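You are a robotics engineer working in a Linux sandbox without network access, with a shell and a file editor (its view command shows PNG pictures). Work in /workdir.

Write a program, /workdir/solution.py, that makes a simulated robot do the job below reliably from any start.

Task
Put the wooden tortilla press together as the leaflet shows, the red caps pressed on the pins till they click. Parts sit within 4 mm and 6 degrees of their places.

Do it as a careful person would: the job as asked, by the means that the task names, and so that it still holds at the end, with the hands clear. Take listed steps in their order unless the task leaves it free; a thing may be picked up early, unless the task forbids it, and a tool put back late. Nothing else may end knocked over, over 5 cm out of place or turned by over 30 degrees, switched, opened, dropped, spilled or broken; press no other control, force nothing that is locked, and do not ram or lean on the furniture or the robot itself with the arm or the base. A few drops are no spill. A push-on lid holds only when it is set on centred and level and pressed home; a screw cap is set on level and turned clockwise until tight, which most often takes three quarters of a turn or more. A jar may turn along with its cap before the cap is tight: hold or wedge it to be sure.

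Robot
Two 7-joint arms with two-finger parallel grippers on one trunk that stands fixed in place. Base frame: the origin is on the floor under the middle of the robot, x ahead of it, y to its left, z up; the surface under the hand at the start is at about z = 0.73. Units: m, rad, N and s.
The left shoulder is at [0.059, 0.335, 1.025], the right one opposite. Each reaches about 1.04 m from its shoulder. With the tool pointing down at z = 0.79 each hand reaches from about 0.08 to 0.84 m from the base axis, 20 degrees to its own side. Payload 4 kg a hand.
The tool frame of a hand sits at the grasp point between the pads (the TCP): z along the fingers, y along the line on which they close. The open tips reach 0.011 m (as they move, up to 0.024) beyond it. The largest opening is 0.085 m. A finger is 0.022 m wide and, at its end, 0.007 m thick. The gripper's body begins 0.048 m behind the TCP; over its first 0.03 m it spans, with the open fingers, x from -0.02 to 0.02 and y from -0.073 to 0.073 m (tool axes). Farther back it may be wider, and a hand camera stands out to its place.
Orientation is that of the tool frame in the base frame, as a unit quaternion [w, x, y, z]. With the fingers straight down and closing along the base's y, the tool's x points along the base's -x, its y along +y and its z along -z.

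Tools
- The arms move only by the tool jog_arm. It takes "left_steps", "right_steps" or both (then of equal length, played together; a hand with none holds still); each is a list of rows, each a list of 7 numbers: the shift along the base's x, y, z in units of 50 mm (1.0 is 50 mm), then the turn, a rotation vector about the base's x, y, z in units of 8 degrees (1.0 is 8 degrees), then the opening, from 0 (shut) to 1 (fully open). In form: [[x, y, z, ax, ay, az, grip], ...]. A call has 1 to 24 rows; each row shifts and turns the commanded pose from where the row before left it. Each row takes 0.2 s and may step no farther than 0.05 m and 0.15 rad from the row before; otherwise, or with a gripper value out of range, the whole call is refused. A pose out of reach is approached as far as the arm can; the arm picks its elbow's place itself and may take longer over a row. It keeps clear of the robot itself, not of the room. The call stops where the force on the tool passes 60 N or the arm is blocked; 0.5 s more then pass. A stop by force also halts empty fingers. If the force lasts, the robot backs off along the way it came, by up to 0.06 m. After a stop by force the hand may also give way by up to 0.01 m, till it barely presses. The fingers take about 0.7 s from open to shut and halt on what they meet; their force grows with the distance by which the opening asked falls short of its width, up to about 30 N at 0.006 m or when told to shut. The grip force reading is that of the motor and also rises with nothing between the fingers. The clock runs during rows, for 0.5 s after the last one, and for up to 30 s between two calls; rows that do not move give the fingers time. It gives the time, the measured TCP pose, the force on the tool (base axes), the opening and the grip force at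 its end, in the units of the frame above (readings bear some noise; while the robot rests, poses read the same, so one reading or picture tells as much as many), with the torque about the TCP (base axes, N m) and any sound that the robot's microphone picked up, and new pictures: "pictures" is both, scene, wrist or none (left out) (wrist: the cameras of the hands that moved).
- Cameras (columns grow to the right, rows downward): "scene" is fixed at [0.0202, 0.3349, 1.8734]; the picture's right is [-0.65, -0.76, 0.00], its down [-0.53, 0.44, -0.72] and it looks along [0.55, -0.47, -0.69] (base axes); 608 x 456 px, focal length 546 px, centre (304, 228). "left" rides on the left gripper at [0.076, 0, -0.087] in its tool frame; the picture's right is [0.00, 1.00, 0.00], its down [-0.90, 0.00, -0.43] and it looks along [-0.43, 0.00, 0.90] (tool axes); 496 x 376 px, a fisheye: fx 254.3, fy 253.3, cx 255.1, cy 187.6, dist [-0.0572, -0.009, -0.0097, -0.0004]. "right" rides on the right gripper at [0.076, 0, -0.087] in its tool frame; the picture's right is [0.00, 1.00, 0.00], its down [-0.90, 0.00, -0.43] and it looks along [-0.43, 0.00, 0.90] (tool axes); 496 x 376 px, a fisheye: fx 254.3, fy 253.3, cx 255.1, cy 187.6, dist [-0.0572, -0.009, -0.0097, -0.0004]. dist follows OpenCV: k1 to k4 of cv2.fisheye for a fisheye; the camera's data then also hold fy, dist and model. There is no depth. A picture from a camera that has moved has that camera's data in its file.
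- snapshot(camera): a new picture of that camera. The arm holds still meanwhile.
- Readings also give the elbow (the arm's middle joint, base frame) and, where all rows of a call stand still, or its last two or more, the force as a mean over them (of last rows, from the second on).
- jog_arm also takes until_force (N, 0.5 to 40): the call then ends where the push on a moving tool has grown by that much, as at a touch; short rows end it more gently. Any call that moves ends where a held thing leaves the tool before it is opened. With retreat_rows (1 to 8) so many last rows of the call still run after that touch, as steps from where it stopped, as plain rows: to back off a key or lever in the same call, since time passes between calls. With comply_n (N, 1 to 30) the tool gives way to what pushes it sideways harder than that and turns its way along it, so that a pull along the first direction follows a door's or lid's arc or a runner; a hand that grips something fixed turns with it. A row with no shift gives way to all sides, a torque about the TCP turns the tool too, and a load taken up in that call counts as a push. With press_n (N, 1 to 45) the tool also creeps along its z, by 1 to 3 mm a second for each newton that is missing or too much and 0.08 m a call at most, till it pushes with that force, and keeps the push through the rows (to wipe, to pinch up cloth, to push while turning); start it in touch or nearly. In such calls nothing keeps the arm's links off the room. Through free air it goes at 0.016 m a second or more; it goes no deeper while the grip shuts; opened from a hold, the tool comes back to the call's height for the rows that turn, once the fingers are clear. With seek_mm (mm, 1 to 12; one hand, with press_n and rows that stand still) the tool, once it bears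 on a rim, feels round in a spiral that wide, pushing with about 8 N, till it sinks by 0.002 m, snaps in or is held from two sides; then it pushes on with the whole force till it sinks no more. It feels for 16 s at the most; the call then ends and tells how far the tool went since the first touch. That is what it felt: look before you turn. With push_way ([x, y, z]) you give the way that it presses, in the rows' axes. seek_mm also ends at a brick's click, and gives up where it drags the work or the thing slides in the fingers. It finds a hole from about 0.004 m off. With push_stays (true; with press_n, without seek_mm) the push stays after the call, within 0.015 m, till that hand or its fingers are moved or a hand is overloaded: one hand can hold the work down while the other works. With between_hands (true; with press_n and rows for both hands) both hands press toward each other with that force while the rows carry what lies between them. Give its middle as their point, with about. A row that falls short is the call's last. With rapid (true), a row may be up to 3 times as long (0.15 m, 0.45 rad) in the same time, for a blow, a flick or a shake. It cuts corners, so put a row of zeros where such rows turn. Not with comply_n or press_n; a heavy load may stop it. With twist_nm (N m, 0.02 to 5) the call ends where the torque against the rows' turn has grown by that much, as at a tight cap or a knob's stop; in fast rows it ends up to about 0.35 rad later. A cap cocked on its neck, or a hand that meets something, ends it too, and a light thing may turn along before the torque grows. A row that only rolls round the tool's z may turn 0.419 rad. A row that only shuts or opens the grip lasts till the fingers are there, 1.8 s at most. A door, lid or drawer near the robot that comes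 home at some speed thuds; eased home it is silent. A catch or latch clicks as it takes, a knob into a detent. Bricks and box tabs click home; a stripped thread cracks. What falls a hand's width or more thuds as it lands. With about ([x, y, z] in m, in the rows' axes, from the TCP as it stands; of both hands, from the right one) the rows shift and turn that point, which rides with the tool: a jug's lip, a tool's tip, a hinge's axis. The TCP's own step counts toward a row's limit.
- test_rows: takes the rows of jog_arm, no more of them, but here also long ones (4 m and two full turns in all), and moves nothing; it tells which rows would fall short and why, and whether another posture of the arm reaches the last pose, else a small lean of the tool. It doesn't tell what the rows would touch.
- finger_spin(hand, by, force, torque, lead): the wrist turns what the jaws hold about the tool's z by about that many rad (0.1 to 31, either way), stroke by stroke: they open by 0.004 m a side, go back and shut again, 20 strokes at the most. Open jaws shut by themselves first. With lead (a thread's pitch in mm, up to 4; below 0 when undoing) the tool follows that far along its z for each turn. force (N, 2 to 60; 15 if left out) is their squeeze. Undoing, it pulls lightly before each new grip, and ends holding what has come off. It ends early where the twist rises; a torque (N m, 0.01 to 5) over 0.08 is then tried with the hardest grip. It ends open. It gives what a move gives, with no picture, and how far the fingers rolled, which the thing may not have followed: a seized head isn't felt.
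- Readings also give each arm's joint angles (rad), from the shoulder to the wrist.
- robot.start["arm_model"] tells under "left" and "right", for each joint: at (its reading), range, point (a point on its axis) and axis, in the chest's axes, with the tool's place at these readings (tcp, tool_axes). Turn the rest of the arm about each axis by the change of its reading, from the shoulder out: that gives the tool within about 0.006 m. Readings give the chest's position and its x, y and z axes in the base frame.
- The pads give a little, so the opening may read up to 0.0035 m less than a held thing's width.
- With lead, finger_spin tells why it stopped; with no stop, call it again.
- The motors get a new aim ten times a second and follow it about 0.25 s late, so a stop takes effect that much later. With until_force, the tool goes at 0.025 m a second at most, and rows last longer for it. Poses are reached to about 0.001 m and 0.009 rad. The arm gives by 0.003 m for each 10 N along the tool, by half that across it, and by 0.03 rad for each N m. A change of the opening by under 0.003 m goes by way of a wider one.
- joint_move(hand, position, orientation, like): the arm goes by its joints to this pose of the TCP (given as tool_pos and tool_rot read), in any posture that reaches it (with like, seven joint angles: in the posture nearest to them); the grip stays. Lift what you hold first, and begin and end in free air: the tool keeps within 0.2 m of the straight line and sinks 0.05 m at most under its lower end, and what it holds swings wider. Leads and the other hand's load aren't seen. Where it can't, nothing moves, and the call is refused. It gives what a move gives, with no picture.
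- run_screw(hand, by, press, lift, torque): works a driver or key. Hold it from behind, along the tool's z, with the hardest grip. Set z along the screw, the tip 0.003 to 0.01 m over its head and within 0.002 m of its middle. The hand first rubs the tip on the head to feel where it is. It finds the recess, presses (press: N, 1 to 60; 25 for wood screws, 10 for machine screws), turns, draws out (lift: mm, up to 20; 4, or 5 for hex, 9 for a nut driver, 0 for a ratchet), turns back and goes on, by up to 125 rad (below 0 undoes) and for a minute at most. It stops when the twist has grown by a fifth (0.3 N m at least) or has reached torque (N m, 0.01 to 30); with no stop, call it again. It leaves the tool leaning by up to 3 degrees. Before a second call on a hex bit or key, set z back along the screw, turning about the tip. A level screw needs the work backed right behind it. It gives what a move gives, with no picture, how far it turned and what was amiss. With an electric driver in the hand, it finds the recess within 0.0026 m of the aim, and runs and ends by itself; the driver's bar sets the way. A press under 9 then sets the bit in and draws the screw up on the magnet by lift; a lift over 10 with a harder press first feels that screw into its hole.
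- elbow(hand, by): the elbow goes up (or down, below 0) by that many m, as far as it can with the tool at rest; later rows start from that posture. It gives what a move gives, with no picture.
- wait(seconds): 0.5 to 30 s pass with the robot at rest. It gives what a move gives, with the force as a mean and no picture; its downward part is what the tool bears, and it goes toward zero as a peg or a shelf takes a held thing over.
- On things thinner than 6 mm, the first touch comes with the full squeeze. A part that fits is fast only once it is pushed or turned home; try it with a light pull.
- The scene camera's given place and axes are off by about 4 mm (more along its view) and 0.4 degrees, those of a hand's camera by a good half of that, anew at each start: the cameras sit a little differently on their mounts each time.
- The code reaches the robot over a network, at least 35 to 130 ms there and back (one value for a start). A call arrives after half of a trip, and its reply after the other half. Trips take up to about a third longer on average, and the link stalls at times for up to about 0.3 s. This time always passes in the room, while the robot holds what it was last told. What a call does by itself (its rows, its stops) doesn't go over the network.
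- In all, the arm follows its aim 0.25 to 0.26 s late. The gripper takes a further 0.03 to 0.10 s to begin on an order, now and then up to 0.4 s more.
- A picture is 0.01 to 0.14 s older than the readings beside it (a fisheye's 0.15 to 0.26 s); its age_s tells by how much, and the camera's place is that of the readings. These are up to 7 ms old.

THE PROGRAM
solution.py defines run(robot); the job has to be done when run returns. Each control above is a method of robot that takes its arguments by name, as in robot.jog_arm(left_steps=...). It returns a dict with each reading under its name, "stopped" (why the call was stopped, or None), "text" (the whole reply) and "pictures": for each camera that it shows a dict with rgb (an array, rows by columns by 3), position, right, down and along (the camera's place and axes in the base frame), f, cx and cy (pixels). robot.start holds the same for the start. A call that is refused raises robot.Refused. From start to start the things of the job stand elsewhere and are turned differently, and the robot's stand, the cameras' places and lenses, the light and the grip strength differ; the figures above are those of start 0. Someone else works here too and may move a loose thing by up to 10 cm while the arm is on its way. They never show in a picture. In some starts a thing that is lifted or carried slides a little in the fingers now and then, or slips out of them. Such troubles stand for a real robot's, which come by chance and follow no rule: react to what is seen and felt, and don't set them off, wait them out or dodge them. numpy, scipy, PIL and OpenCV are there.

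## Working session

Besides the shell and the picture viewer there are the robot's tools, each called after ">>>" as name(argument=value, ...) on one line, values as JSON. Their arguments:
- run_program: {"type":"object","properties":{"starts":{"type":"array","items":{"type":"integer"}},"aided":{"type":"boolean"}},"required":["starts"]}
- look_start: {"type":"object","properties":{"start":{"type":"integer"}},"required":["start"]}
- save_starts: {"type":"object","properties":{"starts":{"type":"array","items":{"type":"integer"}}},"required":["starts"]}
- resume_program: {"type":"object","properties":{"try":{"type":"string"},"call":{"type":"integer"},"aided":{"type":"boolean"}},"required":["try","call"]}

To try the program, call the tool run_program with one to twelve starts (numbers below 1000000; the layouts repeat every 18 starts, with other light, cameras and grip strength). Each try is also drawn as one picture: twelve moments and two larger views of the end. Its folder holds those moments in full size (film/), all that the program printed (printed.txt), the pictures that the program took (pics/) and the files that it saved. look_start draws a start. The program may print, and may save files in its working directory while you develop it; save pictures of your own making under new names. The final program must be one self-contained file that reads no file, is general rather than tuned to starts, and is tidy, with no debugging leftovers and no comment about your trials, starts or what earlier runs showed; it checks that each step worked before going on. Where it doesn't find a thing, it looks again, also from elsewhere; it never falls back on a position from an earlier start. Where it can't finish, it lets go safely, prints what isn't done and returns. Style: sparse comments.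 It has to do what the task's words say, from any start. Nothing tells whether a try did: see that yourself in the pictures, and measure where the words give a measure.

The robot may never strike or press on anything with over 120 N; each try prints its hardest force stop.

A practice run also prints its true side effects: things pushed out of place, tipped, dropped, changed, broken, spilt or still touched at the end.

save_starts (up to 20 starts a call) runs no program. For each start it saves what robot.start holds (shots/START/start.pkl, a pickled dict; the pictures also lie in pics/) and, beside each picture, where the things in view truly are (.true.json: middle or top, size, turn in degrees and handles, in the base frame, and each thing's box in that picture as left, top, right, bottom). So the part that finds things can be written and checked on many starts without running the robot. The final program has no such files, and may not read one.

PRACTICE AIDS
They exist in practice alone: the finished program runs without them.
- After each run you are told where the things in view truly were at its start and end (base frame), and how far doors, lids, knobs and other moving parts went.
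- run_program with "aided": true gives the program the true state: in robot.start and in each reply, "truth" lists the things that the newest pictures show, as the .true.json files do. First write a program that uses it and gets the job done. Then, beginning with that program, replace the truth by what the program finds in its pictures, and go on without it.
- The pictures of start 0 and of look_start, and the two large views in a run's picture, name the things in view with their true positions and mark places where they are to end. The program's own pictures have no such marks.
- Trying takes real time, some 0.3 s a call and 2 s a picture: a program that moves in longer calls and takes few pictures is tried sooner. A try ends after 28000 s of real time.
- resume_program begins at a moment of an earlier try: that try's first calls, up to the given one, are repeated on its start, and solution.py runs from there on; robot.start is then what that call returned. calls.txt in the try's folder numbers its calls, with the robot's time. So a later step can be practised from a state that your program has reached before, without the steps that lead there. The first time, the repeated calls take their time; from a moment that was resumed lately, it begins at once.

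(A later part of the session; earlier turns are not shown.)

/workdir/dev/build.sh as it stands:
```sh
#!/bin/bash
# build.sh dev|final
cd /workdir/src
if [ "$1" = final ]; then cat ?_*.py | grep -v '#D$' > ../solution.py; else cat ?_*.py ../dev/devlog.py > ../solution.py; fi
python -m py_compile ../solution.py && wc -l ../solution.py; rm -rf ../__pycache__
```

```bash
cd /workdir; cat src/d_job.py
```

```text
# ---------------------------------------------------------------- the work place

LOOK_FROM = {'base': 300, 'lid': 260, 'lever': 290, 'saddle': 200, 'pin': 200, 'cap': 190}


def cradle(x0, x1, inner, outer, top):
    return [box(x0, x1, s * inner, s * outer, -20, top) for s in (-1, 1)]


RESTS = {'cap': Shape(cradle(5, 19, 11.5, 15.5, -4)),
         'pin': Shape(cradle(-22.5, -17.5, 11.5, 15.5, -4) + cradle(4.5, 12.5, 4.5, 8.5, -1) + cradle(54, 62, 4.5, 8.5, -1))}


def kind_of(name):
    return name.split()[0]


def model_of(name):
    return MODELS[kind_of(name)]


def leeway(name, flat=False):
    """How far a fit may move a part; with flat, only as it would slide on what it lies on."""
    spin = np.degrees(8 / np.ptp(model_of(name).skin[:, 0]))
    return (3, 3, 0.1, 0.03, 0.03, spin) if flat else (3, 3, 3, 0.7 * spin, 0.7 * spin, spin)


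def upright(name, T):
    """The same pose, with the symmetric parts rolled so that their z is as far up as it can be."""
    if kind_of(name) in RESTS:
        y = unit(np.cross(Z + 1e-6 * X, T[:3, 0]))
        return frame(T[:3, 3], np.c_[T[:3, 0], y, np.cross(T[:3, 0], y)])
    return T @ turn(X, 180) if kind_of(name) in ('saddle', 'lever') and T[2, 2] < 0 else T


def convincing(fit):
    return (fit.count >= 20 and fit.edges > 0.55 and fit.worst > 0.45
            and fit.colour > (0.6 if fit.model.colour == 'steel' else 0.35))


class Bench:
    """Knows where the parts are, finds them again, and moves the hands among them."""

    def __init__(self, robot):
        self.arms = Arms(robot)
        self.at, self.joined, self.rests = {}, set(), []
        self.floor, self.bounds, self.area = 740.0, np.array([600, -200, 480.0]), None
        self.held = self.holder = self.hold = None

    def middle(self, name):
        return apply(self.at[name], model_of(name).middle)

    def free(self, hand):
        return not (self.held and hand == self.holder)

    def follow(self):
        """The part held goes where its hand goes; hold is its pose in the tool frame."""
        if self.held:
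            self.at[self.held] = self.arms.pose(self.holder) @ self.hold

    def parts(self, *without):
        self.follow()
        return sum((model_of(n).shape.at(T) for n, T in self.at.items() if n not in without), Shape())

    def obstacles(self, *without):
        return sum((RESTS[kind].at(T) for kind, T in self.rests), self.parts(*without))

    def riders(self, name):
        return self.joined if name == 'base' else {'saddle'} & self.joined if name == 'lid' else ()

    def note(self, name, T):
        for n in self.riders(name):
            self.at[n] = T @ inv(self.at[name]) @ self.at[n]
        self.at[name] = upright(name, T)

    def allow(self, name):
        """The hands keep near the parts: the leaflet, a wall and a counter stand round about."""
        P = apply(self.at[name], model_of(name).skin)
        far, right, left = self.bounds
        self.bounds = np.array([max(far, self.middle(name)[0] + 105, P[:, 0].max() + 55),
                                min(right, P[:, 1].min() - 200), max(left, P[:, 1].max() + 100)])

    def room(self, hand, T, width, around, load=None, walls=True):
        """The least gap between the arm (and the points of its load) and what is around it."""
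        _, elbow, wrist = posture(hand, T)
        if np.isnan(elbow[0]):
            return -np.inf
        balls = hand_balls(width)
        links = np.r_[np.linspace(shoulder(hand), elbow, 6)[2:], np.linspace(elbow, wrist, 6)[1:]]
        P = np.r_[links, apply(T, balls[:, :3] if load is None else np.r_[balls[:, :3], load])]
        r = np.zeros(len(P))
        r[:len(links) + len(balls)] = np.r_[np.full(len(links), 50), balls[:, 3]]
        far, right, left = self.bounds
        height = P[:, 2] - self.floor
        gap = np.min([height, far + 0.45 * height + 3 * np.maximum(height - 270, 0) - P[:, 0] + 30,
                      P[:, 1] - right + 30 + 3 * np.maximum(height - 200, 0), left + 30 - P[:, 1]], 0)
        return (np.minimum(gap if walls else 1e3, around.distances(P).min(1, initial=1e3)) - r).min()

    def route(self, hand, goal, around, load, margin):
        """The lowest clear way to a pose, as a list of (pose, turn the long way)."""
        start, width = self.arms.aim[hand], self.arms.width(hand)
        ends = [min(margin, self.room(hand, T, width, around, load) - 2) for T in (start, goal)]

        def lifted(T, z, back):
            T = shift(max(z - T[2, 3], 0) * Z + back * unit((shoulder(hand) - T[:3, 3]) * (1, 1, 0))) @ T
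            out = T[:3, 3] - HAND * T[:3, 2] - shoulder(hand)
            return shift(-unit(out) * max(norm(out) - 722, 0)) @ T

        def clear(legs, needs):
            ways = [between(A, B, long_way) for A, (B, long_way) in zip([start] + [T for T, _ in legs], legs)]
            paths = [np.array([pose_at(s) for s in np.linspace(0, 1, int(2 * length) + 4)]) for pose_at, length in ways]
            q = posture(hand, np.concatenate(paths))[0]
            rolls = np.abs(np.unwrap(np.r_[self.arms.roll(hand), q[:, 6]])[1:])
            return (np.abs(np.diff(q[:, :6], axis=0)).max() < 1.5 and q[:, 5].max() < 2
                    and rolls[-1] < 3 and rolls.max() < max(3, rolls[0] + 0.05)
                    and all(self.room(hand, T, width, around, load) >= need
                            for path, need in zip(paths, needs) for T in rng.permutation(path[1:-1])))

        if clear([(goal, False)], [min(ends) if between(start, goal)[1] < 1 else margin]):
            return [(goal, False)]
        low = min(start[2, 3], goal[2, 3])
        for back, rise, long_way in itertools.product((0, 130, 260), (0, 20, 40, 65, 95, 130, 180, 250), (False, True)):
            legs = [(lifted(start, low + rise, back), False), (lifted(goal, low + rise, back), long_way), (goal, False)]
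            if clear(legs, (ends[0], margin, ends[1])):
                return legs
        return None

    def apart(self, hand, T, width):
        return self.room(hand, T, width, self.arms.shape(OTHER[hand]), walls=False)

    def way(self, hand, goal, alone=False):
        if self.free(hand):
            around, load, margin = self.obstacles(), None, 22
        else:
            around, load, margin = self.obstacles(self.held), apply(self.hold, model_of(self.held).skin), 12
        if alone:
            return self.route(hand, goal, around, load, margin)
        if self.apart(hand, goal, self.arms.width(hand)) > 15:
            return self.route(hand, goal, around + self.arms.shape(OTHER[hand]), load, margin)
        return None

    def travel(self, hand, goal, first=True):
        """Goes round everything to a pose; the way down among the parts ends at a touch."""
        legs = self.way(hand, goal)
        if legs is None and first and self.free(OTHER[hand]) and self.way(hand, goal, alone=True):
            self.park(OTHER[hand], first=False)
            legs = self.way(hand, goal)
        if legs is None:
            raise NoWay(f'the {hand} hand has no clear way')
        for T, long_way in legs:
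            drop = self.arms.aim[hand][2, 3] - T[2, 3]
            if T is goal and len(legs) > 1 and drop > 5 and T[2, 3] < self.floor + 170:
                if self.arms.creep(hand, T, 10):
                    raise Trouble('something is in the way')
            elif between(self.arms.aim[hand], T, long_way)[1] > 0.04:
                self.arms.glide(hand, T, long_way)

    def park(self, hand, first=True):
        options = [shift(300, 350 * SIDE[hand], 1070) @ turn(Z, a) @ DOWN for a in range(-120, 121, 30)]
        self.travel(hand, min(options, key=lambda T: angle(T[:3, 0], self.arms.aim[hand][:3, 0])), first)

    def make_room(self, hand, poses, width):
        if min(self.apart(hand, T, width) for T in poses) < 20:
            self.park(OTHER[hand])

    def face(self, points, distance, hands=SIDE, wish=None, screen=Shape(), keep_off=Shape()):
        """Takes a free hand's camera to where it sees the points best; wish(way to the eye, pose) adds a cost."""
        sight = unit(CAMERA[:3, :3] @ (0, -0.2, 1))
        leans = [np.zeros(3)] + [a * turn(Z, b)[:3, 0] for a in (18, 36, 52) for b in range(0, 360, 45)]
        turns = np.array([twist(np.r_[0, 0, 0, lean]) @ turn(Z, a) @ DOWN for lean in leans for a in range(0, 360, 30)])
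        backs, options = -turns[:, :3, :3] @ sight, []
        for hand, farther in itertools.product(filter(self.free, hands), (1, 1.3, 1.7)):
            poses = turns.copy()
            poses[:, :3, 3] = points.mean(0) + farther * distance * backs - turns[:, :3, :3] @ CAMERA[:3, 3]
            roll = np.abs(posture(hand, poses)[0][:, 6] - self.arms.roll(hand))
            costs = (0.5 * strain(hand, poses) + 0.25 * roll + 3 * (farther - 1)
                     + norm(poses[:, :3, 3] - self.arms.aim[hand][:3, 3], axis=1) / 600)
            options += [(c + (wish(b, T) if wish else 0), hand, T) for c, b, T in zip(costs, backs, poses) if c < np.inf]
        options.sort(key=lambda o: o[0])
        around, ranked = self.obstacles() + keep_off + (self.arms.shape(self.holder) if self.held else Shape()), []
        for _ in range(12):
            while options and not (ranked and ranked[0][0] < options[0][0]):
                cost, hand, T = options.pop(0)
                if self.room(hand, T, self.arms.width(hand), around) > 28:
                    ranked.append((cost + 4 * screen.hides(points, apply(T, CAMERA[:3, 3])).mean(), hand, T))
                    ranked.sort(key=lambda o: o[0])
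            if not ranked:
                break
            _, hand, T = ranked.pop(0)
            with suppress(NoWay):
                if between(self.arms.aim[hand], T)[1] > 0.25:
                    self.travel(hand, T)
                return hand
        raise Trouble('no camera can get a view')

    def look_round(self, points, distance, screen=Shape(), axis=None):
        """Two views of the points from clearly different sides, the first about along the axis if one is given."""
        def along(back, T):
            return 0 if axis is None else 8 * max(0.6 - abs(back @ axis), 0)

        def aside(back, T):
            return max(50 - angle(back, first.eye - points.mean(0)), 0) / 12 + 0.3 * back @ jitter

        jitter = unit(rng.normal(size=3))
        first = self.arms.view(self.face(points, distance, screen=screen, wish=along))
        return [first, self.arms.view(self.face(points, distance, screen=screen, wish=aside))]

    def look_at(self, name):
        T = self.at[name]
        return self.look_round(apply(T, model_of(name).filling[:24]), LOOK_FROM[kind_of(name)],
                               self.parts(name, *self.riders(name)), T[:3, 0] if kind_of(name) == 'cap' else None)

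    def fit(self, name, views, T=None, flat=False):
        T = self.at[name] if T is None else T
        others = self.parts(name, *self.riders(name))
        for n in self.riders(name):
            others += model_of(n).shape.at(T @ inv(self.at[name]) @ self.at[n])
        fit = Fit(model_of(name), T, views, others, leeway(name, flat))
        log('fit', name, fit, flat)  #D
        return fit

    def can_lie(self, name, T):
        """Whether a part could rest there: inside no other part, and on the table or on one of them."""
        model, others = model_of(name), self.parts(name, *self.riders(name))
        skin = apply(T, model.skin)
        height = skin[:, 2].min() - self.floor
        return ((others.distances(apply(T, model.filling)).min(1, initial=1e3) < -2).mean() < 0.25 and height > -15
                and (height < 15 or others.distances(skin).min(initial=1e3) < 5))

    def search(self, name, views, near=None, rise=0):
        """The likeliest pose of a part anywhere in the views, or near a place; else None."""
        known = [(model_of(n), T) for n, T in self.at.items() if n != name and n not in self.riders(name)]
        far = 900 if name == 'base' else max(self.bounds[0], self.middle('base')[0] + 200)

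        def within(P):
            ok = ((P[:, :2] > (280, -480)) & (P[:, :2] < (far, 660))).all(1)
            return ok if near is None else ok & (norm(P[:, :2] - near[:2], axis=1) < 200)

        poses = guesses(kind_of(name), views, known, self.floor, within, rise, 'lid' not in self.joined)
        fits = [f for f in (self.fit(name, views, T) for T in poses) if f.count >= 20 and self.can_lie(name, f.pose)]
        if not fits:
            return None
        best = max(fits, key=lambda f: f.edges + 0.4 * f.colour)
        best = max(best, self.fit(name, views, best.pose), key=lambda f: f.edges + 0.4 * f.colour)
        log('search', name, best, len(fits))  #D
        enough = 0.85 if kind_of(name) == 'pin' else 0.65
        return best.pose if best.edges + 0.4 * best.colour > enough and best.colour > 0.35 else None

    def scan(self, name):
        """Pairs of views of the table, patch by patch; pins are looked for by the caps first."""
        caps = [self.middle(n)[:2] for n in self.at if kind_of(n) == 'cap' and n not in self.joined]
        first = [np.mean(caps, 0) + (80, 0)] if caps and kind_of(name) == 'pin' else []
        patches = [(600, -180), (600, 60), (600, 320), (430, -220), (430, 250), (720, -260), (720, 250), (400, 0)]
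        for x, y in first + patches:
            place = np.array([min(x, self.bounds[0] - 60), y, self.floor])
            try:
                yield self.look_round(place[None], 290), place
            except Trouble:
                continue

    def accept(self, name, T, views):
        """Notes a pose that close views have confirmed; a pin or cap at the height of its rest lies level in it."""
        kind = kind_of(name)
        self.note(name, mouth_first(T, views) if kind == 'cap' else T)
        T, middle = self.at[name], self.middle(name)
        if kind in RESTS and abs(middle[2] - self.floor - 20) < 3.5 and abs(T[2, 0]) < 0.16:
            T = (shift(*middle[:2], self.floor + 20) @ turn(Z, np.degrees(np.arctan2(T[1, 0], T[0, 0])))
                 @ shift(-model_of(name).middle))
            self.note(name, self.fit(name, views, T, flat=True).pose)
            self.rests = [r for r in self.rests if norm(r[1][:3, 3] - T[:3, 3]) > 35] + [(kind, self.at[name])]
        self.allow(name)
        log('located', name, self.at[name])  #D

    def confirm(self, name):
        """Looks at a part where it is thought to be and, failing that, round about."""
        rise = 0 if name == 'base' else 90
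        for _ in range(3):
            views = self.look_at(name)
            fit = self.fit(name, views)
            if convincing(fit) and min(fit.each) > 0.35 and self.can_lie(name, fit.pose):
                self.accept(name, fit.pose, views)
                return True
            T = self.search(name, views, self.middle(name), rise)
            if T is None:
                place = np.r_[self.middle(name)[:2], self.floor]
                T = self.search(name, self.look_round(place[None], 340), place, rise)
            if T is None:
                return False
            self.note(name, T)
        return False

    def locate(self, name):
        """Finds a part's pose from two fresh views, searching the whole table if need be."""
        if name in self.at and self.confirm(name):
            return
        for views, place in self.scan(name):
            T = self.search(name, views, place, 0 if name == 'base' else 60)
            if T is not None:
                self.note(name, T)
                if self.confirm(name):
                    return
        if name != 'base':
            self.at.pop(name, None)
        raise Trouble(f'the {kind_of(name)} is nowhere to be seen')

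    def track(self, name, views):
        """Follows a part that may have slid a little."""
        fit = self.fit(name, views, flat=True)
        if not convincing(fit):
            raise Trouble(f'the {kind_of(name)} is not where it was')
        self.note(name, fit.pose)
        return fit

    def circle(self, hand, side):
        """A slanting view of the base with the camera on the given side of the hand."""
        out = turn(Z, side)[:3, 0]
        return self.arms.view(self.face(self.middle('base')[None], 300, [hand], lambda back, T: (
            angle(T[:3, 0] * (1, 1, 0), out) / 25 + angle(back, Z + 0.7 * out) / 15)))

    def survey(self):
        """Finds the base, calibrates both cameras on it, and gets a first idea of the other parts."""
        arms = self.arms
        first = [arms.view(h, arms.robot.start['pictures'][h]) for h in SIDE]
        for views in itertools.chain([first], (seen for seen, _ in self.scan('base'))):
            T = self.search('base', views)
            if T is not None:
                break
        else:
            raise Trouble('the base is nowhere to be seen')
        self.note('base', T)
        self.allow('base')
        for _ in range(3):
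            views = [self.circle(h, a) for h in SIDE for a in -SIDE[h] * np.array([160, 80, 0, -80])]
            T = self.search('base', views[-3:], self.middle('base'))
            if T is not None:
                self.note('base', T)
            self.note('base', calibrate(views, self.at['base'], Shape(), arms.mounts, arms.nominal))
            fit = self.fit('base', views)
            log('mounts', {h: untwist(inv(CAMERA) @ arms.mounts[h]).round(2).tolist() for h in SIDE})  #D
            if fit.edges > 0.6 and sorted(fit.each)[1] > 0.5:
                break
            arms.mounts.update(arms.nominal)
        else:
            raise Trouble('the cameras do not agree on the base')
        self.floor = float(self.at['base'][2, 3])
        for name in ('lid', 'lever', 'saddle', 'cap 1', 'cap 2'):
            T = self.search(name, (first + views)[::2])
            if T is not None:
                self.note(name, T)
                self.allow(name)
        heights = [self.at[n][2, 3] - LYING[n][0][1] for n in ('base', 'lid', 'saddle') if n in self.at]
        self.floor = float(np.median(heights))
        middles = np.array([self.middle(n) for n in self.at])
        self.area = np.median(middles[:, 0]), middles[:, 1].min(), middles[:, 1].max()
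        log('floor', self.floor, self.bounds)  #D
```

```bash
cd /workdir; cat src/e_run.py
```

```text
# ---------------------------------------------------------------- planning

STEPS = ('lid', 'pin 1', 'cap 1', 'saddle', 'lever', 'pin 2', 'cap 2')
SEATS = {'lid': shift(0.2, 0, 28.1), 'saddle': shift(15, 0, 43), 'lever': shift(TALL) @ turn(Y, 0.5),
         **{f'{kind} {i}': shift(hinge + y * Y) @ turn(Z, -90)
            for i, hinge in ((1, LOW), (2, TALL)) for kind, y in (('pin', 30.3), ('cap', -31))}}
# The way out of its seat, how far out a part meets its mate, and the point of it that does.
ENTRY = {'lid': (Z, 33, (114.7, 0, 17.1)), 'saddle': (Z, 10, (0, 0, -10)), 'lever': (Z, 33, (0, 0, 0)),
         'pin': (-X, 76, (73, 0, 0)), 'cap': (X, 15, (0, 0, 0))}
ROLLS = np.array([turn(X, a) for a in range(0, 360, 5)])
SYMMETRIES = {'lid': ROLLS[:1], 'lever': ROLLS[::36], 'pin': ROLLS, 'cap': ROLLS,
              'saddle': np.array([np.eye(4)] + [turn(axis, 180) for axis in (X, Y, Z)])}
PIN_GAPS = (6, 10, 14, 18, 22, 26)
Grasp = namedtuple('Grasp', 'cost tool width')
Plan = namedtuple('Plan', 'cost hand grasp pick roll backing')


def fingers_at(x, z, pitch, side):
    """The tool whose fingertips' middle is at (x, 0, z), leaning toward x, its camera turned from x by side."""
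    return shift(x, 0, z) @ turn(Y, pitch) @ turn(Z, side) @ DOWN @ shift(0, 0, -TIP)


@lru_cache(None)
def grasps(kind):
    """Ways to hold a part, in its own frame. It is best seen with the camera over its joint."""
    found = []
    for pitch, side in itertools.product(range(-70, 71, 10), (0, 180)):
        s, c = np.sin(np.radians(pitch)), np.cos(np.radians(pitch))
        corner, cost = 11 * abs(s), (pitch / 45) ** 2
        if kind == 'lid' and abs(pitch) <= 30:
            found.append(Grasp(2 * cost + side / 250, fingers_at(9 - 12 * s, 21.5 + corner, pitch, side), 27))
        elif kind == 'lever' and abs(pitch) <= 40:
            found.append(Grasp(cost + (180 - side) / 250, fingers_at(112 - 10 * s, corner - 9, pitch, side), 27))
        elif kind == 'saddle':
            tool = fingers_at(-7 * s, corner - 7, pitch, side)
            found += [Grasp(cost, tool, 27), Grasp(cost + 0.5, turn(Z, 90) @ tool, 55)]
        elif kind == 'pin' and abs(pitch) <= 40:
            found += [Grasp(cost + side / 200 + extra, fingers_at(x - 10 * s, corner - depth, pitch, side), 21)
                      for x, depth, extra in ((-4, 13, 0), (-4, 8, 0.3), (-8, 7.5, 0.4))]
        elif kind == 'cap':
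            found += [Grasp(((pitch - 25) / 40) ** 2 + side / 600 + extra, fingers_at(15.5, z, pitch, side), 21)
                      for z, extra in ((corner - 8, 0), (3.5 * s / c - 2.4, 0.2))]
    return found


def backed(tool, by=45):
    return tool @ shift(0, 0, -by)


def carriers(name):
    return ('base', 'lid') if name == 'saddle' else ('base',)


def pin_of(cap):
    return cap.replace('cap', 'pin')


class Planner(Bench):
    """Chooses hands and grasps that have reach and room at both ends of a move."""

    def seat(self, name, out=0):
        return self.at[carriers(name)[-1]] @ SEATS[name] @ shift(out * ENTRY[kind_of(name)][0])

    def misfit(self, name):
        """How far a part's joint is out along its way in and beside that way, and how far the part is turned."""
        kind = kind_of(name)
        out, _, joint = ENTRY[kind]
        self.follow()
        turns = inv(self.seat(name)) @ self.at[name] @ SYMMETRIES[kind]
        T = turns[np.trace(turns, axis1=1, axis2=2).argmax()]
        error = apply(T, np.array(joint)) - joint
        turned = angle(T[:3, 0], X) if kind in RESTS else norm(untwist(T)[3:])
        log('misfit', name, error, untwist(T)[3:])  #D
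        return error @ out, norm(np.cross(error, out)), turned

    def opening(self, hand, name, T, tool, width, gaps=(20, 13, 9)):
        """How wide the fingers can open round a part of that width at T; None if they have no room there."""
        around = self.obstacles(name)
        part = around + model_of(name).shape.at(T)
        if strain(hand, np.array([backed(tool), shift(25 * Z) @ tool])).max() < np.inf:
            if self.room(hand, tool, width, around) > 0.3:
                for gap in gaps:
                    if all(self.room(hand, backed(tool, by), width + gap, part) > 1.2 for by in (0, 20, 45)):
                        return width + gap
        return None

    def reach(self, hand, name, T, grasp, test):
        """The easiest symmetry of a part at T that passes a test, with its strain."""
        rolls = SYMMETRIES[kind_of(name)]
        costs = strain(hand, T @ rolls @ grasp.tool)
        for k in np.argsort(costs)[:9]:
            if costs[k] < np.inf and test(rolls[k]):
                return costs[k], rolls[k]
        return np.inf, None

    def can_pick(self, hand, name, T, grasp):
        return self.reach(hand, name, T, grasp, lambda S: self.opening(hand, name, T, T @ S @ grasp.tool, grasp.width))

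    def stop(self, hand, name, tool, width):
        """How near to its seat the fingers can take a part and how wide they can open there, or None."""
        for gap in PIN_GAPS if kind_of(name) == 'pin' else (0,):
            T = self.seat(name, gap)
            if self.room(hand, T @ tool, width, self.parts(name)) > (2.5 if kind_of(name) == 'pin' else 0.3):
                if opening := self.opening(hand, name, T, T @ tool, width, (14, 7)):
                    return gap, opening
        return None

    def sweep(self, hand, name, tool):
        """The room that the arm and a part take on the last of the way into the seat."""
        kind = kind_of(name)
        poses = [self.seat(name, out) for out in (15 * (kind == 'pin'), ENTRY[kind][1] + 15)]
        return sum((arm_shape(hand, T @ tool, 35) + MODELS[kind].shape.at(T) for T in poses), Shape())

    def backing(self, hand, pin, keep_off):
        """The strain and the pose, in the pin's frame, of shut fingers that bear on its head."""
        tools = (ROLLS[:, None] @ [shift(-23.7 * X) @ turn(Y, -lean) @ fingers_at(-edge, -1.5, 0, side)
                                   for lean in (15, 25, 35, 50)
                                   for side, edge in ((0, 11), (90, 7), (180, 11), (270, 7))]).reshape(-1, 4, 4)
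        home, back = self.seat(pin), self.seat(pin, PIN_GAPS[-1] + 14)
        costs = np.maximum(strain(hand, home @ tools), strain(hand, backed(back @ tools)))
        costs += 0.5 * np.abs(tools[:, 0, 1]) + 0.3 * (tools[:, 0, 0] > 0.5)
        for k in np.argsort(costs)[:200]:
            if (costs[k] < np.inf and self.room(hand, home @ tools[k], 0, keep_off, walls=False) > 25
                    and all(self.room(hand, T @ tools[k], 0, self.obstacles(pin)) > 4 for T in (home, back))):
                return costs[k], tools[k]
        return np.inf, None

    def ending(self, hand, name, grasp):
        """The plan that fits a part held that way, or None."""
        entry = self.seat(name, ENTRY[kind_of(name)][1] + 16)
        cost, roll = self.reach(hand, name, self.seat(name), grasp, lambda S: (
            strain(hand, entry @ S @ grasp.tool) < np.inf and self.stop(hand, name, S @ grasp.tool, grasp.width)))
        effort, backing = 0, None
        if kind_of(name) == 'cap' and cost < np.inf:
            effort, backing = self.backing(OTHER[hand], pin_of(name), self.sweep(hand, name, roll @ grasp.tool))
        cost += grasp.cost + 0.5 * effort
        return Plan(cost, hand, grasp, None, roll, backing) if cost < np.inf else None

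    def plans(self, name, start=None):
        """Plans that fit a part, the easiest first; with a start, those that can also pick it up there."""
        kind, options, found = kind_of(name), [], []
        ends = [self.seat(name)] + ([] if start is None else [start])
        for hand, grasp in itertools.product(SIDE, grasps(kind)):
            options.append((grasp.cost + sum(strain(hand, T @ SYMMETRIES[kind] @ grasp.tool).min() for T in ends), hand, grasp))
        for least, hand, grasp in sorted(options, key=lambda o: o[0]):
            if least == np.inf or least > min((p.cost for p in found), default=np.inf) + 1.5 * (start is None):
                break
            cost, pick = (0, None) if start is None else self.can_pick(hand, name, start, grasp)
            if cost < np.inf and (plan := self.ending(hand, name, grasp)):
                found.append(plan._replace(cost=plan.cost + cost, pick=pick))
        return sorted(found, key=lambda p: p.cost)

    def spots(self, name):
        """Poses in which a part could be laid down on the free board, among the others."""
        kind, model = kind_of(name), model_of(name)
        tilt, height = LYING[kind][1 if kind in ('lever', 'pin', 'cap') else 0]
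        x, right, left = self.area
        poses = np.array([shift(x + dx, y, self.floor + height) @ turn(Z, a) @ tilt @ shift(-model.middle[0] * X)
                          for dx in range(-90, 91, 30) for y in np.arange(right, left, 30) for a in range(0, 360, 30)])
        around, points = self.obstacles(name), model.filling[:20]
        return np.array([T for T in poses if around.distances(apply(T, points)).min() > 22]).reshape(-1, 4, 4)

    def relay(self, name):
        """A plan that lays a part down where it is easier to fit from, and that spot; None if there is none."""
        kind, spots = kind_of(name), self.spots(name)
        turned = spots[:, None] @ SYMMETRIES[kind][::3 if kind in RESTS else 1]
        later = [p.cost + strain(p.hand, turned @ p.grasp.tool).min(1) for p in self.plans(name)]
        later = np.min(later + [np.full(len(spots), np.inf)], 0) + norm(spots[:, :3, 3] - self.at[name][:3, 3], axis=1) / 400
        options = []
        for hand, grasp in itertools.product(SIDE, grasps(kind)):
            cost, pick = self.can_pick(hand, name, self.at[name], grasp)
            if cost < np.inf:
                costs = grasp.cost + cost + later + strain(hand, turned @ grasp.tool).min(1)
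                options += [(Plan(costs[k], hand, grasp, pick, None, None), spots[k]) for k in np.argsort(costs)[:8]]
        for plan, spot in sorted(options, key=lambda o: o[0].cost)[:60]:
            if plan.cost < np.inf and self.can_pick(plan.hand, name, spot, plan.grasp)[0] < np.inf and self.plans(name, spot):
                return plan, spot
        return None
```

```bash
cd /workdir; cat src/f_run.py
```

```text
# ---------------------------------------------------------------- assembling

SLIDES = np.array([(0.8, 0.3, 0.8, 0.3, 1.2, 0.3), (2.5, 0.4, 3, 0.4, 3, 0.4), (8, 0.4, 8, 0.4, 12, 0.4)])


class Assembly(Planner):
    def grip(self, hand, tool, opening, width):
        """Goes down round a part and shuts the fingers; higher up if they meet its rest instead."""
        arms = self.arms
        if arms.creep(hand, tool, 6):
            if norm(arms.pose(hand)[:3, 3] - tool[:3, 3]) > 4:
                raise Trouble('something is in the way of the fingers')
            tool = backed(arms.pose(hand), 1.5)
        for _ in range(3):
            arms.settle(hand, tool)
            arms.set_grip(hand, 0)
            log('gripped', hand, arms.width(hand), arms.force(hand))  #D
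            if arms.width(hand) <= width + 3:
                break
            arms.set_grip(hand, opening)
            tool = shift(1.5 * Z) @ tool
        if not width - 4 <= arms.width(hand) <= width + 3:
            arms.set_grip(hand, opening)
            raise Trouble('the fingers missed the part')

    def let_go(self, hand, opening):
        self.follow()
        self.arms.set_grip(hand, opening)
        self.held = None
        self.arms.glide(hand, backed(self.arms.aim[hand]))

    def pick(self, name, plan):
        """Takes hold of a part after a last look from just above it."""
        arms, hand, grasp = self.arms, plan.hand, plan.grasp
        tool = self.at[name] @ plan.pick @ grasp.tool
        opening = self.opening(hand, name, self.at[name], tool, grasp.width) or grasp.width + 9
        self.make_room(hand, [tool, backed(tool)], opening)
        arms.set_grip(hand, opening)
        self.travel(hand, backed(tool))
        before = self.at[name]
        tool = self.track(name, [arms.view(hand)]).pose @ inv(before) @ tool
        arms.settle(hand, backed(tool, 40))
        self.grip(hand, tool, opening, grasp.width)
        slack = untwist(inv(arms.pose(hand)) @ tool)[:3] * (1, 0, 1)
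        self.held, self.holder, self.hold = name, hand, shift(slack) @ inv(grasp.tool)
        arms.load[hand] = arms.width(hand)

    def held_as(self):
        return Grasp(0, inv(self.hold), self.arms.width(self.holder) + 1)

    def lay_down(self, spot=None):
        """Sets the part held on the board, at the spot given or else at the nearest that will do."""
        name, hand, grasp = self.held, self.holder, self.held_as()
        spots = self.spots(name)
        spots = spots[np.argsort(norm(spots[:, :3, 3] - self.at[name][:3, 3], axis=1))]
        for T in shift(8 * Z) @ (spots if spot is None else np.r_[[spot], spots]):
            _, roll = self.can_pick(hand, name, T, grasp)
            if roll is not None:
                tool = T @ roll @ grasp.tool
                self.make_room(hand, [tool], grasp.width)
                self.travel(hand, shift(8 * Z) @ tool)
                self.arms.creep(hand, shift(-20 * Z) @ tool, 4, pace=1.5)
                return self.let_go(hand, grasp.width + 9)
        raise Trouble(f'there is no room to put the {kind_of(name)} down')

    def assist(self, name, plan):
        """Puts the other hand where it watches the joint or, for a cap, where it backs the pin."""
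        helper, kind = OTHER[plan.hand], kind_of(name)
        if kind == 'cap':
            return self.back_pin(helper, pin_of(name), plan.backing)
        out, entry, joint = ENTRY[kind]
        T, filling = self.seat(name, entry + 4), MODELS[kind].filling
        points = apply(T, filling[np.argsort(norm(filling - joint, axis=1))[:20]])
        tool = T @ plan.roll @ plan.grasp.tool
        self.face(points, 200, [helper], lambda back, _: 3 - 3 * abs(back @ tool[:3, 1]),
                  self.parts(name) + arm_shape(plan.hand, tool, plan.grasp.width),
                  self.sweep(plan.hand, name, plan.roll @ plan.grasp.tool))

    def back_pin(self, hand, pin, tool):
        """Pushes a pin home with the shut fingers, which then stay against its head."""
        arms = self.arms
        if norm((arms.pose(hand) - self.seat(pin) @ tool)[:3, 3]) < 8:
            return
        out = max(self.misfit(pin)[0], 0) + 10
        self.make_room(hand, [self.seat(pin, out) @ tool], 0)
        arms.set_grip(hand, 0)
        self.travel(hand, shift(30 * Z) @ self.seat(pin, out) @ tool)
        self.track('base', [arms.view(hand)])
        if arms.creep(hand, self.seat(pin, out) @ tool, 6):
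            raise Trouble('something is in the way behind the pin')
        for _ in range(3):
            if not arms.creep(hand, self.seat(pin, 0.5) @ tool, 6, pace=2):
                break
        self.at[pin] = self.seat(pin)

    def measure(self, least=0):
        """Sees where the seat is and how the part sits in the fingers; a slide of under `least` is ignored."""
        name, model = self.held, model_of(self.held)
        own, side = views = [self.arms.view(h) for h in (self.holder, OTHER[self.holder])]
        for carrier in carriers(name):
            fit = self.track(carrier, views)
        side.tool = inv(fit.shift(1)) @ side.tool
        best = None
        for sigma in SLIDES:
            fit = Fit(model, self.at[name], views, self.parts(name), sigma, own.tool @ shift(0, 0, TIP - 8))
            log('inhand', name, fit, fit.drift[:6])  #D
            if best is None or fit.edges > best.edges + 0.04:
                best = fit
            if best.edges > 0.6 and sigma[0] > 1:
                break
        if best.edges < 0.5:
            raise Trouble(f'the {kind_of(name)} cannot be made out in the fingers')
        if norm(best.drift[:6]) > least:
            self.hold = inv(own.tool) @ best.pose

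    def insert(self, name, plan):
        """Lines the part up by sight, eases it in and lets go of it."""
        arms, hand, kind = self.arms, plan.hand, kind_of(name)
        entry = ENTRY[kind][1]

        def tool(out):
            return self.seat(name, out) @ plan.roll @ inv(self.hold)

        self.travel(hand, tool(entry + 14))
        self.assist(name, plan)
        for _ in range(3):
            for _ in range(3):
                self.measure()
                _, beside, turned = self.misfit(name)
                arms.glide(hand, tool(entry + 6))
                if beside < 4 and turned < 3:
                    break
            stop = self.stop(hand, name, plan.roll @ inv(self.hold), plan.grasp.width)
            if stop is None:
                raise Trouble(f'the {kind} has slid too far in the fingers')
            arms.heard = ''
            caught = arms.creep(hand, tool(entry - 5), 3, pace=1)
            if self.press(name, caught) if kind == 'cap' else self.ease(name, stop[0], caught):
                if name in ('lid', 'lever'):
                    self.centre(name, tool)
                return self.let_go(hand, stop[1])
            self.back_out()
        raise Trouble(f'the {kind} does not go in')

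    def inward(self, name):
        return -self.seat(name)[:3, :3] @ ENTRY[kind_of(name)][0]

    def advance(self, name, out):
        """The pose of the holding hand that brings the part straight along its way in to so far out."""
        return shift(self.inward(name) * (self.misfit(name)[0] - out)) @ self.arms.aim[self.holder]

    def ease(self, name, gap, caught):
        """Moves a part in, feeling for the opening where it catches. True if it went far enough."""
        arms, hand, is_pin = self.arms, self.holder, kind_of(name) == 'pin'
        for _ in range(3):
            if caught:
                arms.feel(hand, self.inward(name), 3 if is_pin else 4)
                if self.misfit(name)[0] > ENTRY[kind_of(name)][1] - 4:
                    return False
            caught = arms.creep(hand, self.advance(name, gap if is_pin else -2), 4.5, pace=2)
            if self.misfit(name)[0] < gap + 4:
                return True
        return is_pin and self.misfit(name)[0] < PIN_GAPS[-1] + 2

    def centre(self, name, tool):
        """Brings the eye of the lid or the lever in line with the holes of its fork."""
        for _ in range(3):
            self.measure(least=2.5)
            _, beside, turned = self.misfit(name)
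            if beside < 1.4 and turned < 1.5:
                return
            self.arms.glide(self.holder, tool(3.5))
            self.arms.creep(self.holder, tool(-2), 3, pace=1)

    def press(self, name, caught):
        """Presses a cap on, step by step. True once it has clicked."""
        arms, hand = self.arms, self.holder
        rest = arms.force(hand)
        if caught or arms.creep(hand, self.advance(name, 4), 4, pace=1.5):
            arms.feel(hand, self.inward(name), 3)
        start, out = arms.aim[hand], self.misfit(name)[0]
        for depth in np.arange(1.5, out + 9, 1.5):
            if arms.clicked() or norm(arms.force(hand) - rest) > 22:
                break
            arms.play(hand, [shift(depth * self.inward(name)) @ start], trim=0)
            log('press', out - depth, arms.force(hand), arms.force(OTHER[hand]))  #D
        return arms.clicked()

    def back_out(self):
        """Draws the part held straight out of its seat."""
        entry = ENTRY[kind_of(self.held)][1]
        out, beside, _ = self.misfit(self.held)
        if out < entry + 6 and beside < 15:
            self.arms.glide(self.holder, self.advance(self.held, entry + 12))

    def stand_back(self):
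        """Takes the hands away from the work; a part that is still held stays held."""
        arms = self.arms
        self.follow()
        if self.held and arms.load[self.holder] is None:
            self.held = None
        for hand in SIDE:
            with suppress(Trouble):
                if not self.free(hand):
                    self.back_out()
                    continue
                if arms.grip[hand] == 0 and arms.width(hand) > 3:
                    arms.set_grip(hand, min(arms.width(hand) + 9, 85))
                if self.room(hand, arms.pose(hand), arms.width(hand), self.obstacles()) < 15:
                    arms.glide(hand, backed(arms.aim[hand]))

    def seated(self, name, views):
        """Whether the views show a part in its seat."""
        fit = self.fit(name, views)
        if fit.edges < 0.5 or fit.worst < 0.4:
            return False
        for carrier in carriers(name):
            self.track(carrier, views)
        self.note(name, fit.pose)
        out, beside, turned = self.misfit(name)
        if kind_of(name) == 'pin':
            return -4 < out < 33 and beside < 5 and turned < 6
        return abs(out) < 3 and beside < 3 and turned < 5

    def attempt(self, name):
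        """One go at a part, from wherever it is. True once it is in its seat."""
        if self.held:
            plan = self.ending(self.holder, name, self.held_as()) if self.held == name else None
            if plan is None:
                return self.lay_down()
        else:
            if name in self.at and self.misfit(name)[1] < 10 and self.seated(name, self.look_at(name)):
                return True
            self.locate(name)
            plans = self.plans(name, self.at[name])
            detour = None if plans and plans[0].cost < 4 else self.relay(name)
            if detour and (not plans or detour[0].cost + 2 < plans[0].cost):
                log('relay', name, detour[1], detour[0].hand)  #D
                self.pick(name, detour[0])
                return self.lay_down(detour[1])
            if not plans:
                raise Trouble(f'the {kind_of(name)} cannot be reached')
            plan = plans[0]
            log('plan', name, plan.hand, plan.cost, untwist(plan.grasp.tool @ DOWN), untwist(plan.pick)[3:], untwist(plan.roll)[3:])  #D
            self.assist(name, plan)
            self.pick(name, plan)
        self.insert(name, plan)
        if kind_of(name) == 'cap':
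            self.at[name] = self.seat(name)
            self.stand_back()
            return True
        return self.seated(name, [self.arms.view(h) for h in SIDE])

    def review(self, name, failures):
        """After a failure: finds the base again and, if it goes on, checks the part fitted before."""
        if self.held and failures % 2 == 0:
            self.lay_down()
        for carrier in carriers(name):
            self.locate(carrier)
        before = STEPS[STEPS.index(name) - 1]
        if failures > 1 and kind_of(before) != 'cap' and not self.seated(before, self.look_at(before)):
            self.joined.discard(before)

    def assemble(self):
        goes, failures, failed = dict.fromkeys(STEPS, 0), dict.fromkeys(STEPS, 0), False
        why = 'a part does not stay in its seat'
        while name := next((n for n in STEPS if n not in self.joined), None):
            log('STEP', name, self)  #D
            goes[name] += 1
            if goes[name] > 14:
                raise Trouble(why)
            try:
                if failed:
                    failed = False
                    self.review(name, failures[name])
                elif self.attempt(name):
                    log('DONE', name, self.at[name])  #D
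                    self.joined.add(name)
            except Trouble as trouble:
                log('TROUBLE', name, trouble)  #D
                why, failed = str(trouble), True
                failures[name] += 1
                self.stand_back()

    def finish(self):
        self.stand_back()
        with suppress(Trouble):
            if self.held:
                self.lay_down()
        for hand in SIDE:
            with suppress(Trouble):
                self.park(hand)


def run(robot):
    job = Assembly(robot)
    try:
        job.survey()
        job.assemble()
    except Trouble as why:
        print(f'Not fitted: {", ".join(n for n in STEPS if n not in job.joined)}; {why}.')
    job.finish()
```

```bash
cd /workdir; cat dev/devlog.py dev/dry.py dev/dry2.py dev/lib.py dev/resume.py
```

```text
# ---- development wrapper
import pickle as _pk, time as _tm
_STATE = {'truth': None, 'n': 0, 't': 0}
_LOG = None


def _truth(name, T):
    k = name.split()[0]
    c = apply(T, np.array({'base': (0, 0, 55), 'lid': (27, 0, 23), 'saddle': (0, 0, 0), 'lever': (116.5, 0, 0), 'pin': (26, 0, 0), 'cap': (12, 0, 0)}[k], float))
    yaw = np.degrees(np.arctan2(T[1, 0], T[0, 0]))
    s = f'({c[0]:.1f},{c[1]:.1f},{c[2]:.1f}) yaw {yaw:.1f} pitch {np.degrees(np.arcsin(T[2, 0])):.1f} roll {np.degrees(np.arcsin(T[2, 1])):.1f}'
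    L = [t for t in _STATE['truth'] or [] if t['name'].split()[-1] == k]
    if L:
        t = min(L, key=lambda t: norm(np.array(t['centre']) * 1e3 - c))
        d = c - np.array(t['centre']) * 1e3
        s += f' ERR({d[0]:.1f},{d[1]:.1f},{d[2]:.1f})'
        if k not in ('pin', 'cap'):
            s += f" {(yaw - t['yaw']) % 180 - 90:.1f} tilt {t['tilt']}"
    return s


def log(tag, *a):
    global _LOG
    if _LOG is None:
        _LOG = open('log.txt', 'w')
    out = []
    if tag == 'STEP':
        name, job = a
        if name in _SAVED:
            return
        _SAVED.add(name)
        _pk.dump(({k: getattr(job, k) for k in _KEYS}, {k: getattr(job.arms, k) for k in _ARMS}, job.arms.now['time']), open(f"state_{name.replace(' ', '')}.pkl", 'wb'))
        a = (name,)
    for v in a:
        if isinstance(v, Fit):
            v = f"n{v.count} e{v.edges:.2f} w{v.worst:.2f} c{v.colour:.2f} each{np.round(v.each, 2).tolist()} " + _truth(a[0], v.pose)
        elif isinstance(v, np.ndarray) and v.shape == (4, 4):
            v = _truth(a[0], v) if isinstance(a[0], str) and a[0].split()[0] in MODELS else np.round(untwist(v), 1).tolist()
        elif isinstance(v, (np.ndarray, float)):
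            v = np.round(v, 1).tolist()
        out.append(str(v))
    print(f"{_STATE['n']} {_STATE['t']:.0f}s {tag}", *out, file=_LOG, flush=True)


class _Rec:
    def __init__(self, robot):
        self._r, self.start, self.Refused = robot, robot.start, robot.Refused
        self._f = open('rec.pkl', 'wb')
        self._keep('start', {}, robot.start)

    def _keep(self, name, kw, r):
        _STATE['truth'] = r.get('truth') or _STATE['truth']
        _STATE['t'] = r.get('time', _STATE['t'])
        q = dict(r)
        q['pictures'] = {c: dict(p, rgb=cv2.imencode('.png', p['rgb'])[1]) for c, p in r.get('pictures', {}).items()}
        _pk.dump((name, kw, q), self._f)
        self._f.flush()

    def __getattr__(self, name):
        def call(**kw):
            r = getattr(self._r, name)(**kw)
            _STATE['n'] += 1
            self._keep(name, kw, r)
            if r.get('stopped') or 'heard' in r.get('text', ''):
                log('!', name, (r.get('stopped') or '')[:90], [l for l in r['text'].split('\n') if l.startswith('heard')])
            return r
        return call


_run = run


def run(robot):
    t0 = _tm.time()
    try:
        _run(_Rec(robot))
    finally:
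        log('end', f'real {_tm.time() - t0:.0f}s cpu {_tm.process_time():.0f}s')


_KEYS = ('at', 'joined', 'rests', 'floor', 'bounds', 'area')
_ARMS = ('aim', 'grip', 'nominal', 'mounts')
_RESUME = None
_SAVED = set()
# kinematic dry run with perfect knowledge: finds routing and planning dead ends
exec(open('/workdir/dev/lib.py').read()); load(globals(),'f')
from types import SimpleNamespace as NS
LOG=[]
def log(tag,*a):
    if tag in('TROUBLE','relay') and len(LOG)<14: LOG.append(f"{tag} {a[0]} {a[1] if tag=='TROUBLE' else ''}")
    if tag=='DONE': LOG.append(f"{a[0]}@{job.arms.now['time']:.0f}")
class Fake:
    class Refused(Exception): pass
    def __init__(s,st):
        s.start=st; s.now=dict(st); s.n=0; s.T={}; s.grip={}; s.worst=np.zeros(7)
        for h in SIDE:
            w,x,y,z=st[h+'_tool_rot']; s.T[h]=frame(1e3*np.array(st[h+'_tool_pos']),Rotation.from_quat([x,y,z,w]).as_matrix())
    def jog_arm(s,pictures=None,until_force=None,**kw):
        s.n+=1; t=0.7
        for h in SIDE:
            for r in kw.get(h+'_steps',[]):
                r=np.array(r); assert len(kw[h+'_steps'])<=24
                if norm(r[:3])>1 or np.radians(8*norm(r[3:6]))>.15: raise s.Refused(f'row {r}')
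                s.T[h]=frame(s.T[h][:3,3]+50*r[:3],twist(np.r_[0,0,0,8*r[3:6]])[:3,:3]@s.T[h][:3,:3]); t+=max(.2,2*norm(r[:3])*bool(until_force))
                q,e,w=posture(h,s.T[h]); s.worst=np.fmax(s.worst,np.abs(q))
                if np.isnan(q[0]): LOG.append('UNREACH')
                s.now[h+'_grip_width']=(r[6]*85 if r[6] else s.grip.get(h,0))/1e3
                x,y,z,w=Rotation.from_matrix(s.T[h][:3,:3]).as_quat()
                s.now.update({h+'_tool_pos':s.T[h][:3,3]/1e3,h+'_tool_rot':[w,x,y,z],h+'_joint angles':q*SIDE[h],h+'_elbow':e/1e3})
        s.now=dict(s.now,time=s.now['time']+t,stopped=None,text='heard: snap'); return s.now
    def elbow(s,**k): return s.now
class Dry(Assembly):
    def fit(s,name,views,T=None,flat=False):
        s.follow(); return NS(pose=s.at[name],count=99,edges=1,worst=1,colour=1,each=[1],model=model_of(name))
    def measure(s,least=0): s.follow()
    def grip(s,hand,tool,opening,width): s.arms.robot.grip[hand]=width; super().grip(hand,tool,opening,width)
    def lay_down(s,spot=None):
        n=s.held; super().lay_down(spot); s.at[n]=shift(0,0,12)@s.at[n]
    def let_go(s,hand,opening):
        n=s.held; s.arms.robot.grip[hand]=0; super().let_go(hand,opening)
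        if 'pin' not in n and s.misfit(n)[1]<3: s.at[n]=s.seat(n)
def mouth_first(T,v): return T
Arms.view=lambda s,h,p=None: NS(eye=apply(s.pose(h),CAMERA[:3,3]),hand=h)
def setup(s,move=None):
    st,tr=shot(s); A=Dry(Fake(st)); n={}
    for k,T in sorted(tr,key=lambda t:-t[1][0,3]):
        if k in RESTS: n[k]=n.get(k,0)+1; A.rests.append((k,T)); k=f'{k} {n[k]}'
        if k=='lever': T=shift(0,0,max(758-T[2,3],0))@T
        A.at[k]=T; A.allow(k)
    A.floor=742.
    M=np.array([A.middle(k) for k in A.at]); A.area=(np.median(M[:,0]),M[:,1].min(),M[:,1].max())
    return A
if __name__=='__main__':
  for s in map(int,sys.argv[1:]):
    job=setup(s); LOG.clear(); t0=time.time()
    for n in STEPS:
        if n not in job.at: LOG.append(n+' missing'); job.at[n]=job.seat(n)
    try:
        [job.circle(h,a) for h in SIDE for a in -SIDE[h]*np.array([160,80,0,-80])]; LOG.append(f"survey@{job.arms.now['time']:.0f}")
        job.assemble()
    except Trouble as e: LOG.append(f'GAVE UP {e}')
    job.finish()
    print(s,f'cpu {time.time()-t0:.0f} calls {job.arms.robot.n}',job.arms.robot.worst.round(2)[[1,3,5,6]],' | '.join(LOG)[:500],flush=True)
__name__='x'; exec(open('/workdir/dev/dry.py').read())
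import traceback
_log=log
def u(T): return untwist(T@DOWN).round(0).tolist()
FAIL=[]
_route=Bench.route
def route(s,hand,goal,around,load,margin):
    r=_route(s,hand,goal,around,load,margin)
    if r is None:
        st=s.arms.aim[hand]; w=s.arms.width(hand)
        FAIL.append(f"noway {hand} from {u(st)} q{posture(hand,st)[0].round(1).tolist()} room {s.room(hand,st,w,around,load):.0f} to {u(goal)} q{posture(hand,goal)[0].round(1).tolist()} room {s.room(hand,goal,w,around,load):.0f} free {_route(s,hand,goal,Shape(),load,margin) is not None}")
    return r
Bench.route=route
def log(tag,*a):
    if tag=='DONE': FAIL.clear()
    if tag=='TROUBLE':
        print(a, job.held, job.bounds.round(0), 'base',untwist(job.at['base']).round(0)[[0,1,5]],[f.name for f in traceback.extract_tb(a[1].__traceback__)]); print(*FAIL[-2:],sep='\n'); raise KeyboardInterrupt
for s in map(int,sys.argv[1:]):
    job=setup(s); print('==',s)
    try:
        [job.circle(h,a) for h in SIDE for a in -SIDE[h]*np.array([160,80,0,-80])]; job.assemble()
    except KeyboardInterrupt: pass
import sys,glob,pickle,json,numpy as np,cv2,time
def source(upto='z'):
    return ''.join(open(f).read() for f in sorted(glob.glob('/workdir/src/?_*.py')) if f.split('/')[-1][0]<=upto)
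def load(g,upto='z'):
    open('/tmp/cat.py','w').write(source(upto)); exec(compile(source(upto),'/tmp/cat.py','exec'),g)
def mont(ims,cols,path='/workdir/pics/m0.png'):
    h=max(i.shape[0] for i in ims); w=max(i.shape[1] for i in ims); rows=-(-len(ims)//cols); M=np.zeros((rows*h,cols*w,3),np.uint8)
    for k,i in enumerate(ims):
        if i.ndim==2: i=np.dstack([i]*3)
        M[k//cols*h:k//cols*h+i.shape[0],k%cols*w:k%cols*w+i.shape[1]]=i
    cv2.imwrite(path,M[...,::-1])
def rzm(a):
    a=np.radians(a); return np.array([[np.cos(a),-np.sin(a),0],[np.sin(a),np.cos(a),0],[0,0,1]])
def tpose(t,by=0):
    n=t['name'].split()[-1]; T=np.eye(4); a=by-90 if n in('pin','cap') else t['yaw']+90; T[:3,:3]=rzm(a)
    T[:3,3]=np.array(t['centre'])*1e3-T[:3,:3]@{'base':(0,0,55),'lid':(27,0,23),'saddle':(0,0,0),'lever':(116.5,0,0),'pin':(26,0,0),'cap':(12,0,0)}[n]; return n,T
KINDS=('base','lid','saddle','lever','pin','cap')
def shot(s):
    st=pickle.load(open(f'/workdir/shots/{s}/start.pkl','rb')); L=[]
    for c in('scene','left','right'):
        for t in json.load(open(f'/workdir/shots/{s}/pics/000_{c}.true.json'))['things']:
            if not any(t['centre']==u['centre'] for u in L): L.append(t)
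    by=([t['yaw']+90 for t in L if 'board' in t['name']]+[0])[0]
    return st,[tpose(t,by) for t in L if t['name'].split()[-1] in KINDS]
def draw(g,v,items,sc=2,others=None,im=None):
    if im is None: im=cv2.resize(v.lens['rgb'],None,fx=sc,fy=sc,interpolation=cv2.INTER_CUBIC)
    for k,T,*c in items:
        P,n=v.visible(g['MODELS'][k],T,others); uv=v.project(g['apply'](T,P))
        for u in uv: cv2.circle(im,(int((u[0]+.5)*sc),int((u[1]+.5)*sc)),0,c[0] if c else (0,255,0),2 if sc>=2 else 1)
    return im
def oldview(g,p,mounts,tp=None,width=None):
    A=np.array([p['right'],p['down'],p['along']]).T; tool=g['frame'](np.array(p['tp'] if tp is None else tp)*1e3,A@g['CAMERA'][:3,:3].T)
    return g['View'](p,p['hand'],tool,mounts,g['gripper'](round((p['width'] if width is None else width)*1e3)).at(tool))
def err(g,k,T,T0):
    m=g['MODELS'][k].middle; d=g['apply'](T,m)-g['apply'](T0,m); a=g['angle'](T[:3,0],T0[:3,0])
    if k=='saddle': a=min(a,180-a)
    return d,a
def records(run):
    f=open(f'/workdir/runs/{run}/rec.pkl','rb'); out=[]
    while True:
        try: n,kw,r=pickle.load(f)
        except Exception: return out
        out.append((n,kw,r))
def decode(r):
    return dict(r,pictures={c:dict(p,rgb=cv2.imdecode(p['rgb'],1)) for c,p in r.get('pictures',{}).items()})
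class Replay:
    "views of a recorded run: .view(i) for the snapshot call i"
    def __init__(s,g,run):
        s.g=g; s.R=records(run); s.run=run
        class Rb: start=decode(s.R[0][2])
        s.arms=g['Arms'](Rb); s.snaps=[i for i,r in enumerate(s.R) if r[0]=='snapshot']; s.cache={}
        for l in open(f'/workdir/runs/{run}/log.txt'):
            if ' mounts ' in l:
                for h,v in eval(l.split('mounts ')[1]).items(): s.arms.mounts[h]=g['CAMERA']@g['twist'](np.array(v))
    def state(s,i):
        while 'left_tool_pos' not in s.R[i][2]: i-=1
        s.arms.now=s.R[i][2]; return s.R[i][2]
    def view(s,i):
        if i not in s.cache:
            s.state(i); h=s.R[i][1]['camera']; s.cache[i]=s.arms.view(h,decode(s.R[i][2])['pictures'][h]); s.cache[i].i=i
        return s.cache[i]
    def truth(s,i=None):
        L=[]
        for r in (s.R if i is None else [s.R[i]]):
            for t in r[2].get('truth') or []:
                if not any(t['name']==u['name'] and np.linalg.norm(np.subtract(t['centre'],u['centre']))<.01 for u in L): L.append(t)
        by=([t['yaw']+90 for t in L if 'board' in t['name']]+[0])[0]
        return [tpose(t,by) for t in L if t['name'].split()[-1] in KINDS]
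# resume.py RUN STEP [extra.py]: builds a dev solution that goes on from the start of that step; prints the call number
import sys,subprocess,pickle,base64
run,step=sys.argv[1:3]
subprocess.run(['/workdir/dev/build.sh','dev'])
raw=open(f'/workdir/runs/{run}/state_{step}.pkl','rb').read(); t=pickle.loads(raw)[2]
code=f'''

import base64 as _b64
_RESUME = _pk.loads(_b64.b64decode({base64.b64encode(raw)!r}))


def _arms(self, robot):
    self.robot, self.now, self.heard, self.load = robot, robot.start, '', dict.fromkeys(SIDE)
    self.__dict__.update(_RESUME[1])
    if 'left_tool_pos' not in self.now:
        self.now = robot.wait(seconds=0.5)
    log('mounts', {{h: untwist(inv(CAMERA) @ self.mounts[h]).round(2).tolist() for h in SIDE}})
    _pk.dump(_RESUME[1], open('arms.pkl', 'wb'))


Arms.__init__ = _arms
Assembly.survey = lambda self: self.__dict__.update(_RESUME[0])
'''
if len(sys.argv)>3: code+=open(sys.argv[3]).read()
open('/workdir/solution.py','a').write(code)
print('time',t)
for l in open(f'/workdir/runs/{run}/calls.txt'):
    if f'{t:.1f}' in l: print(l[:100].strip())
```

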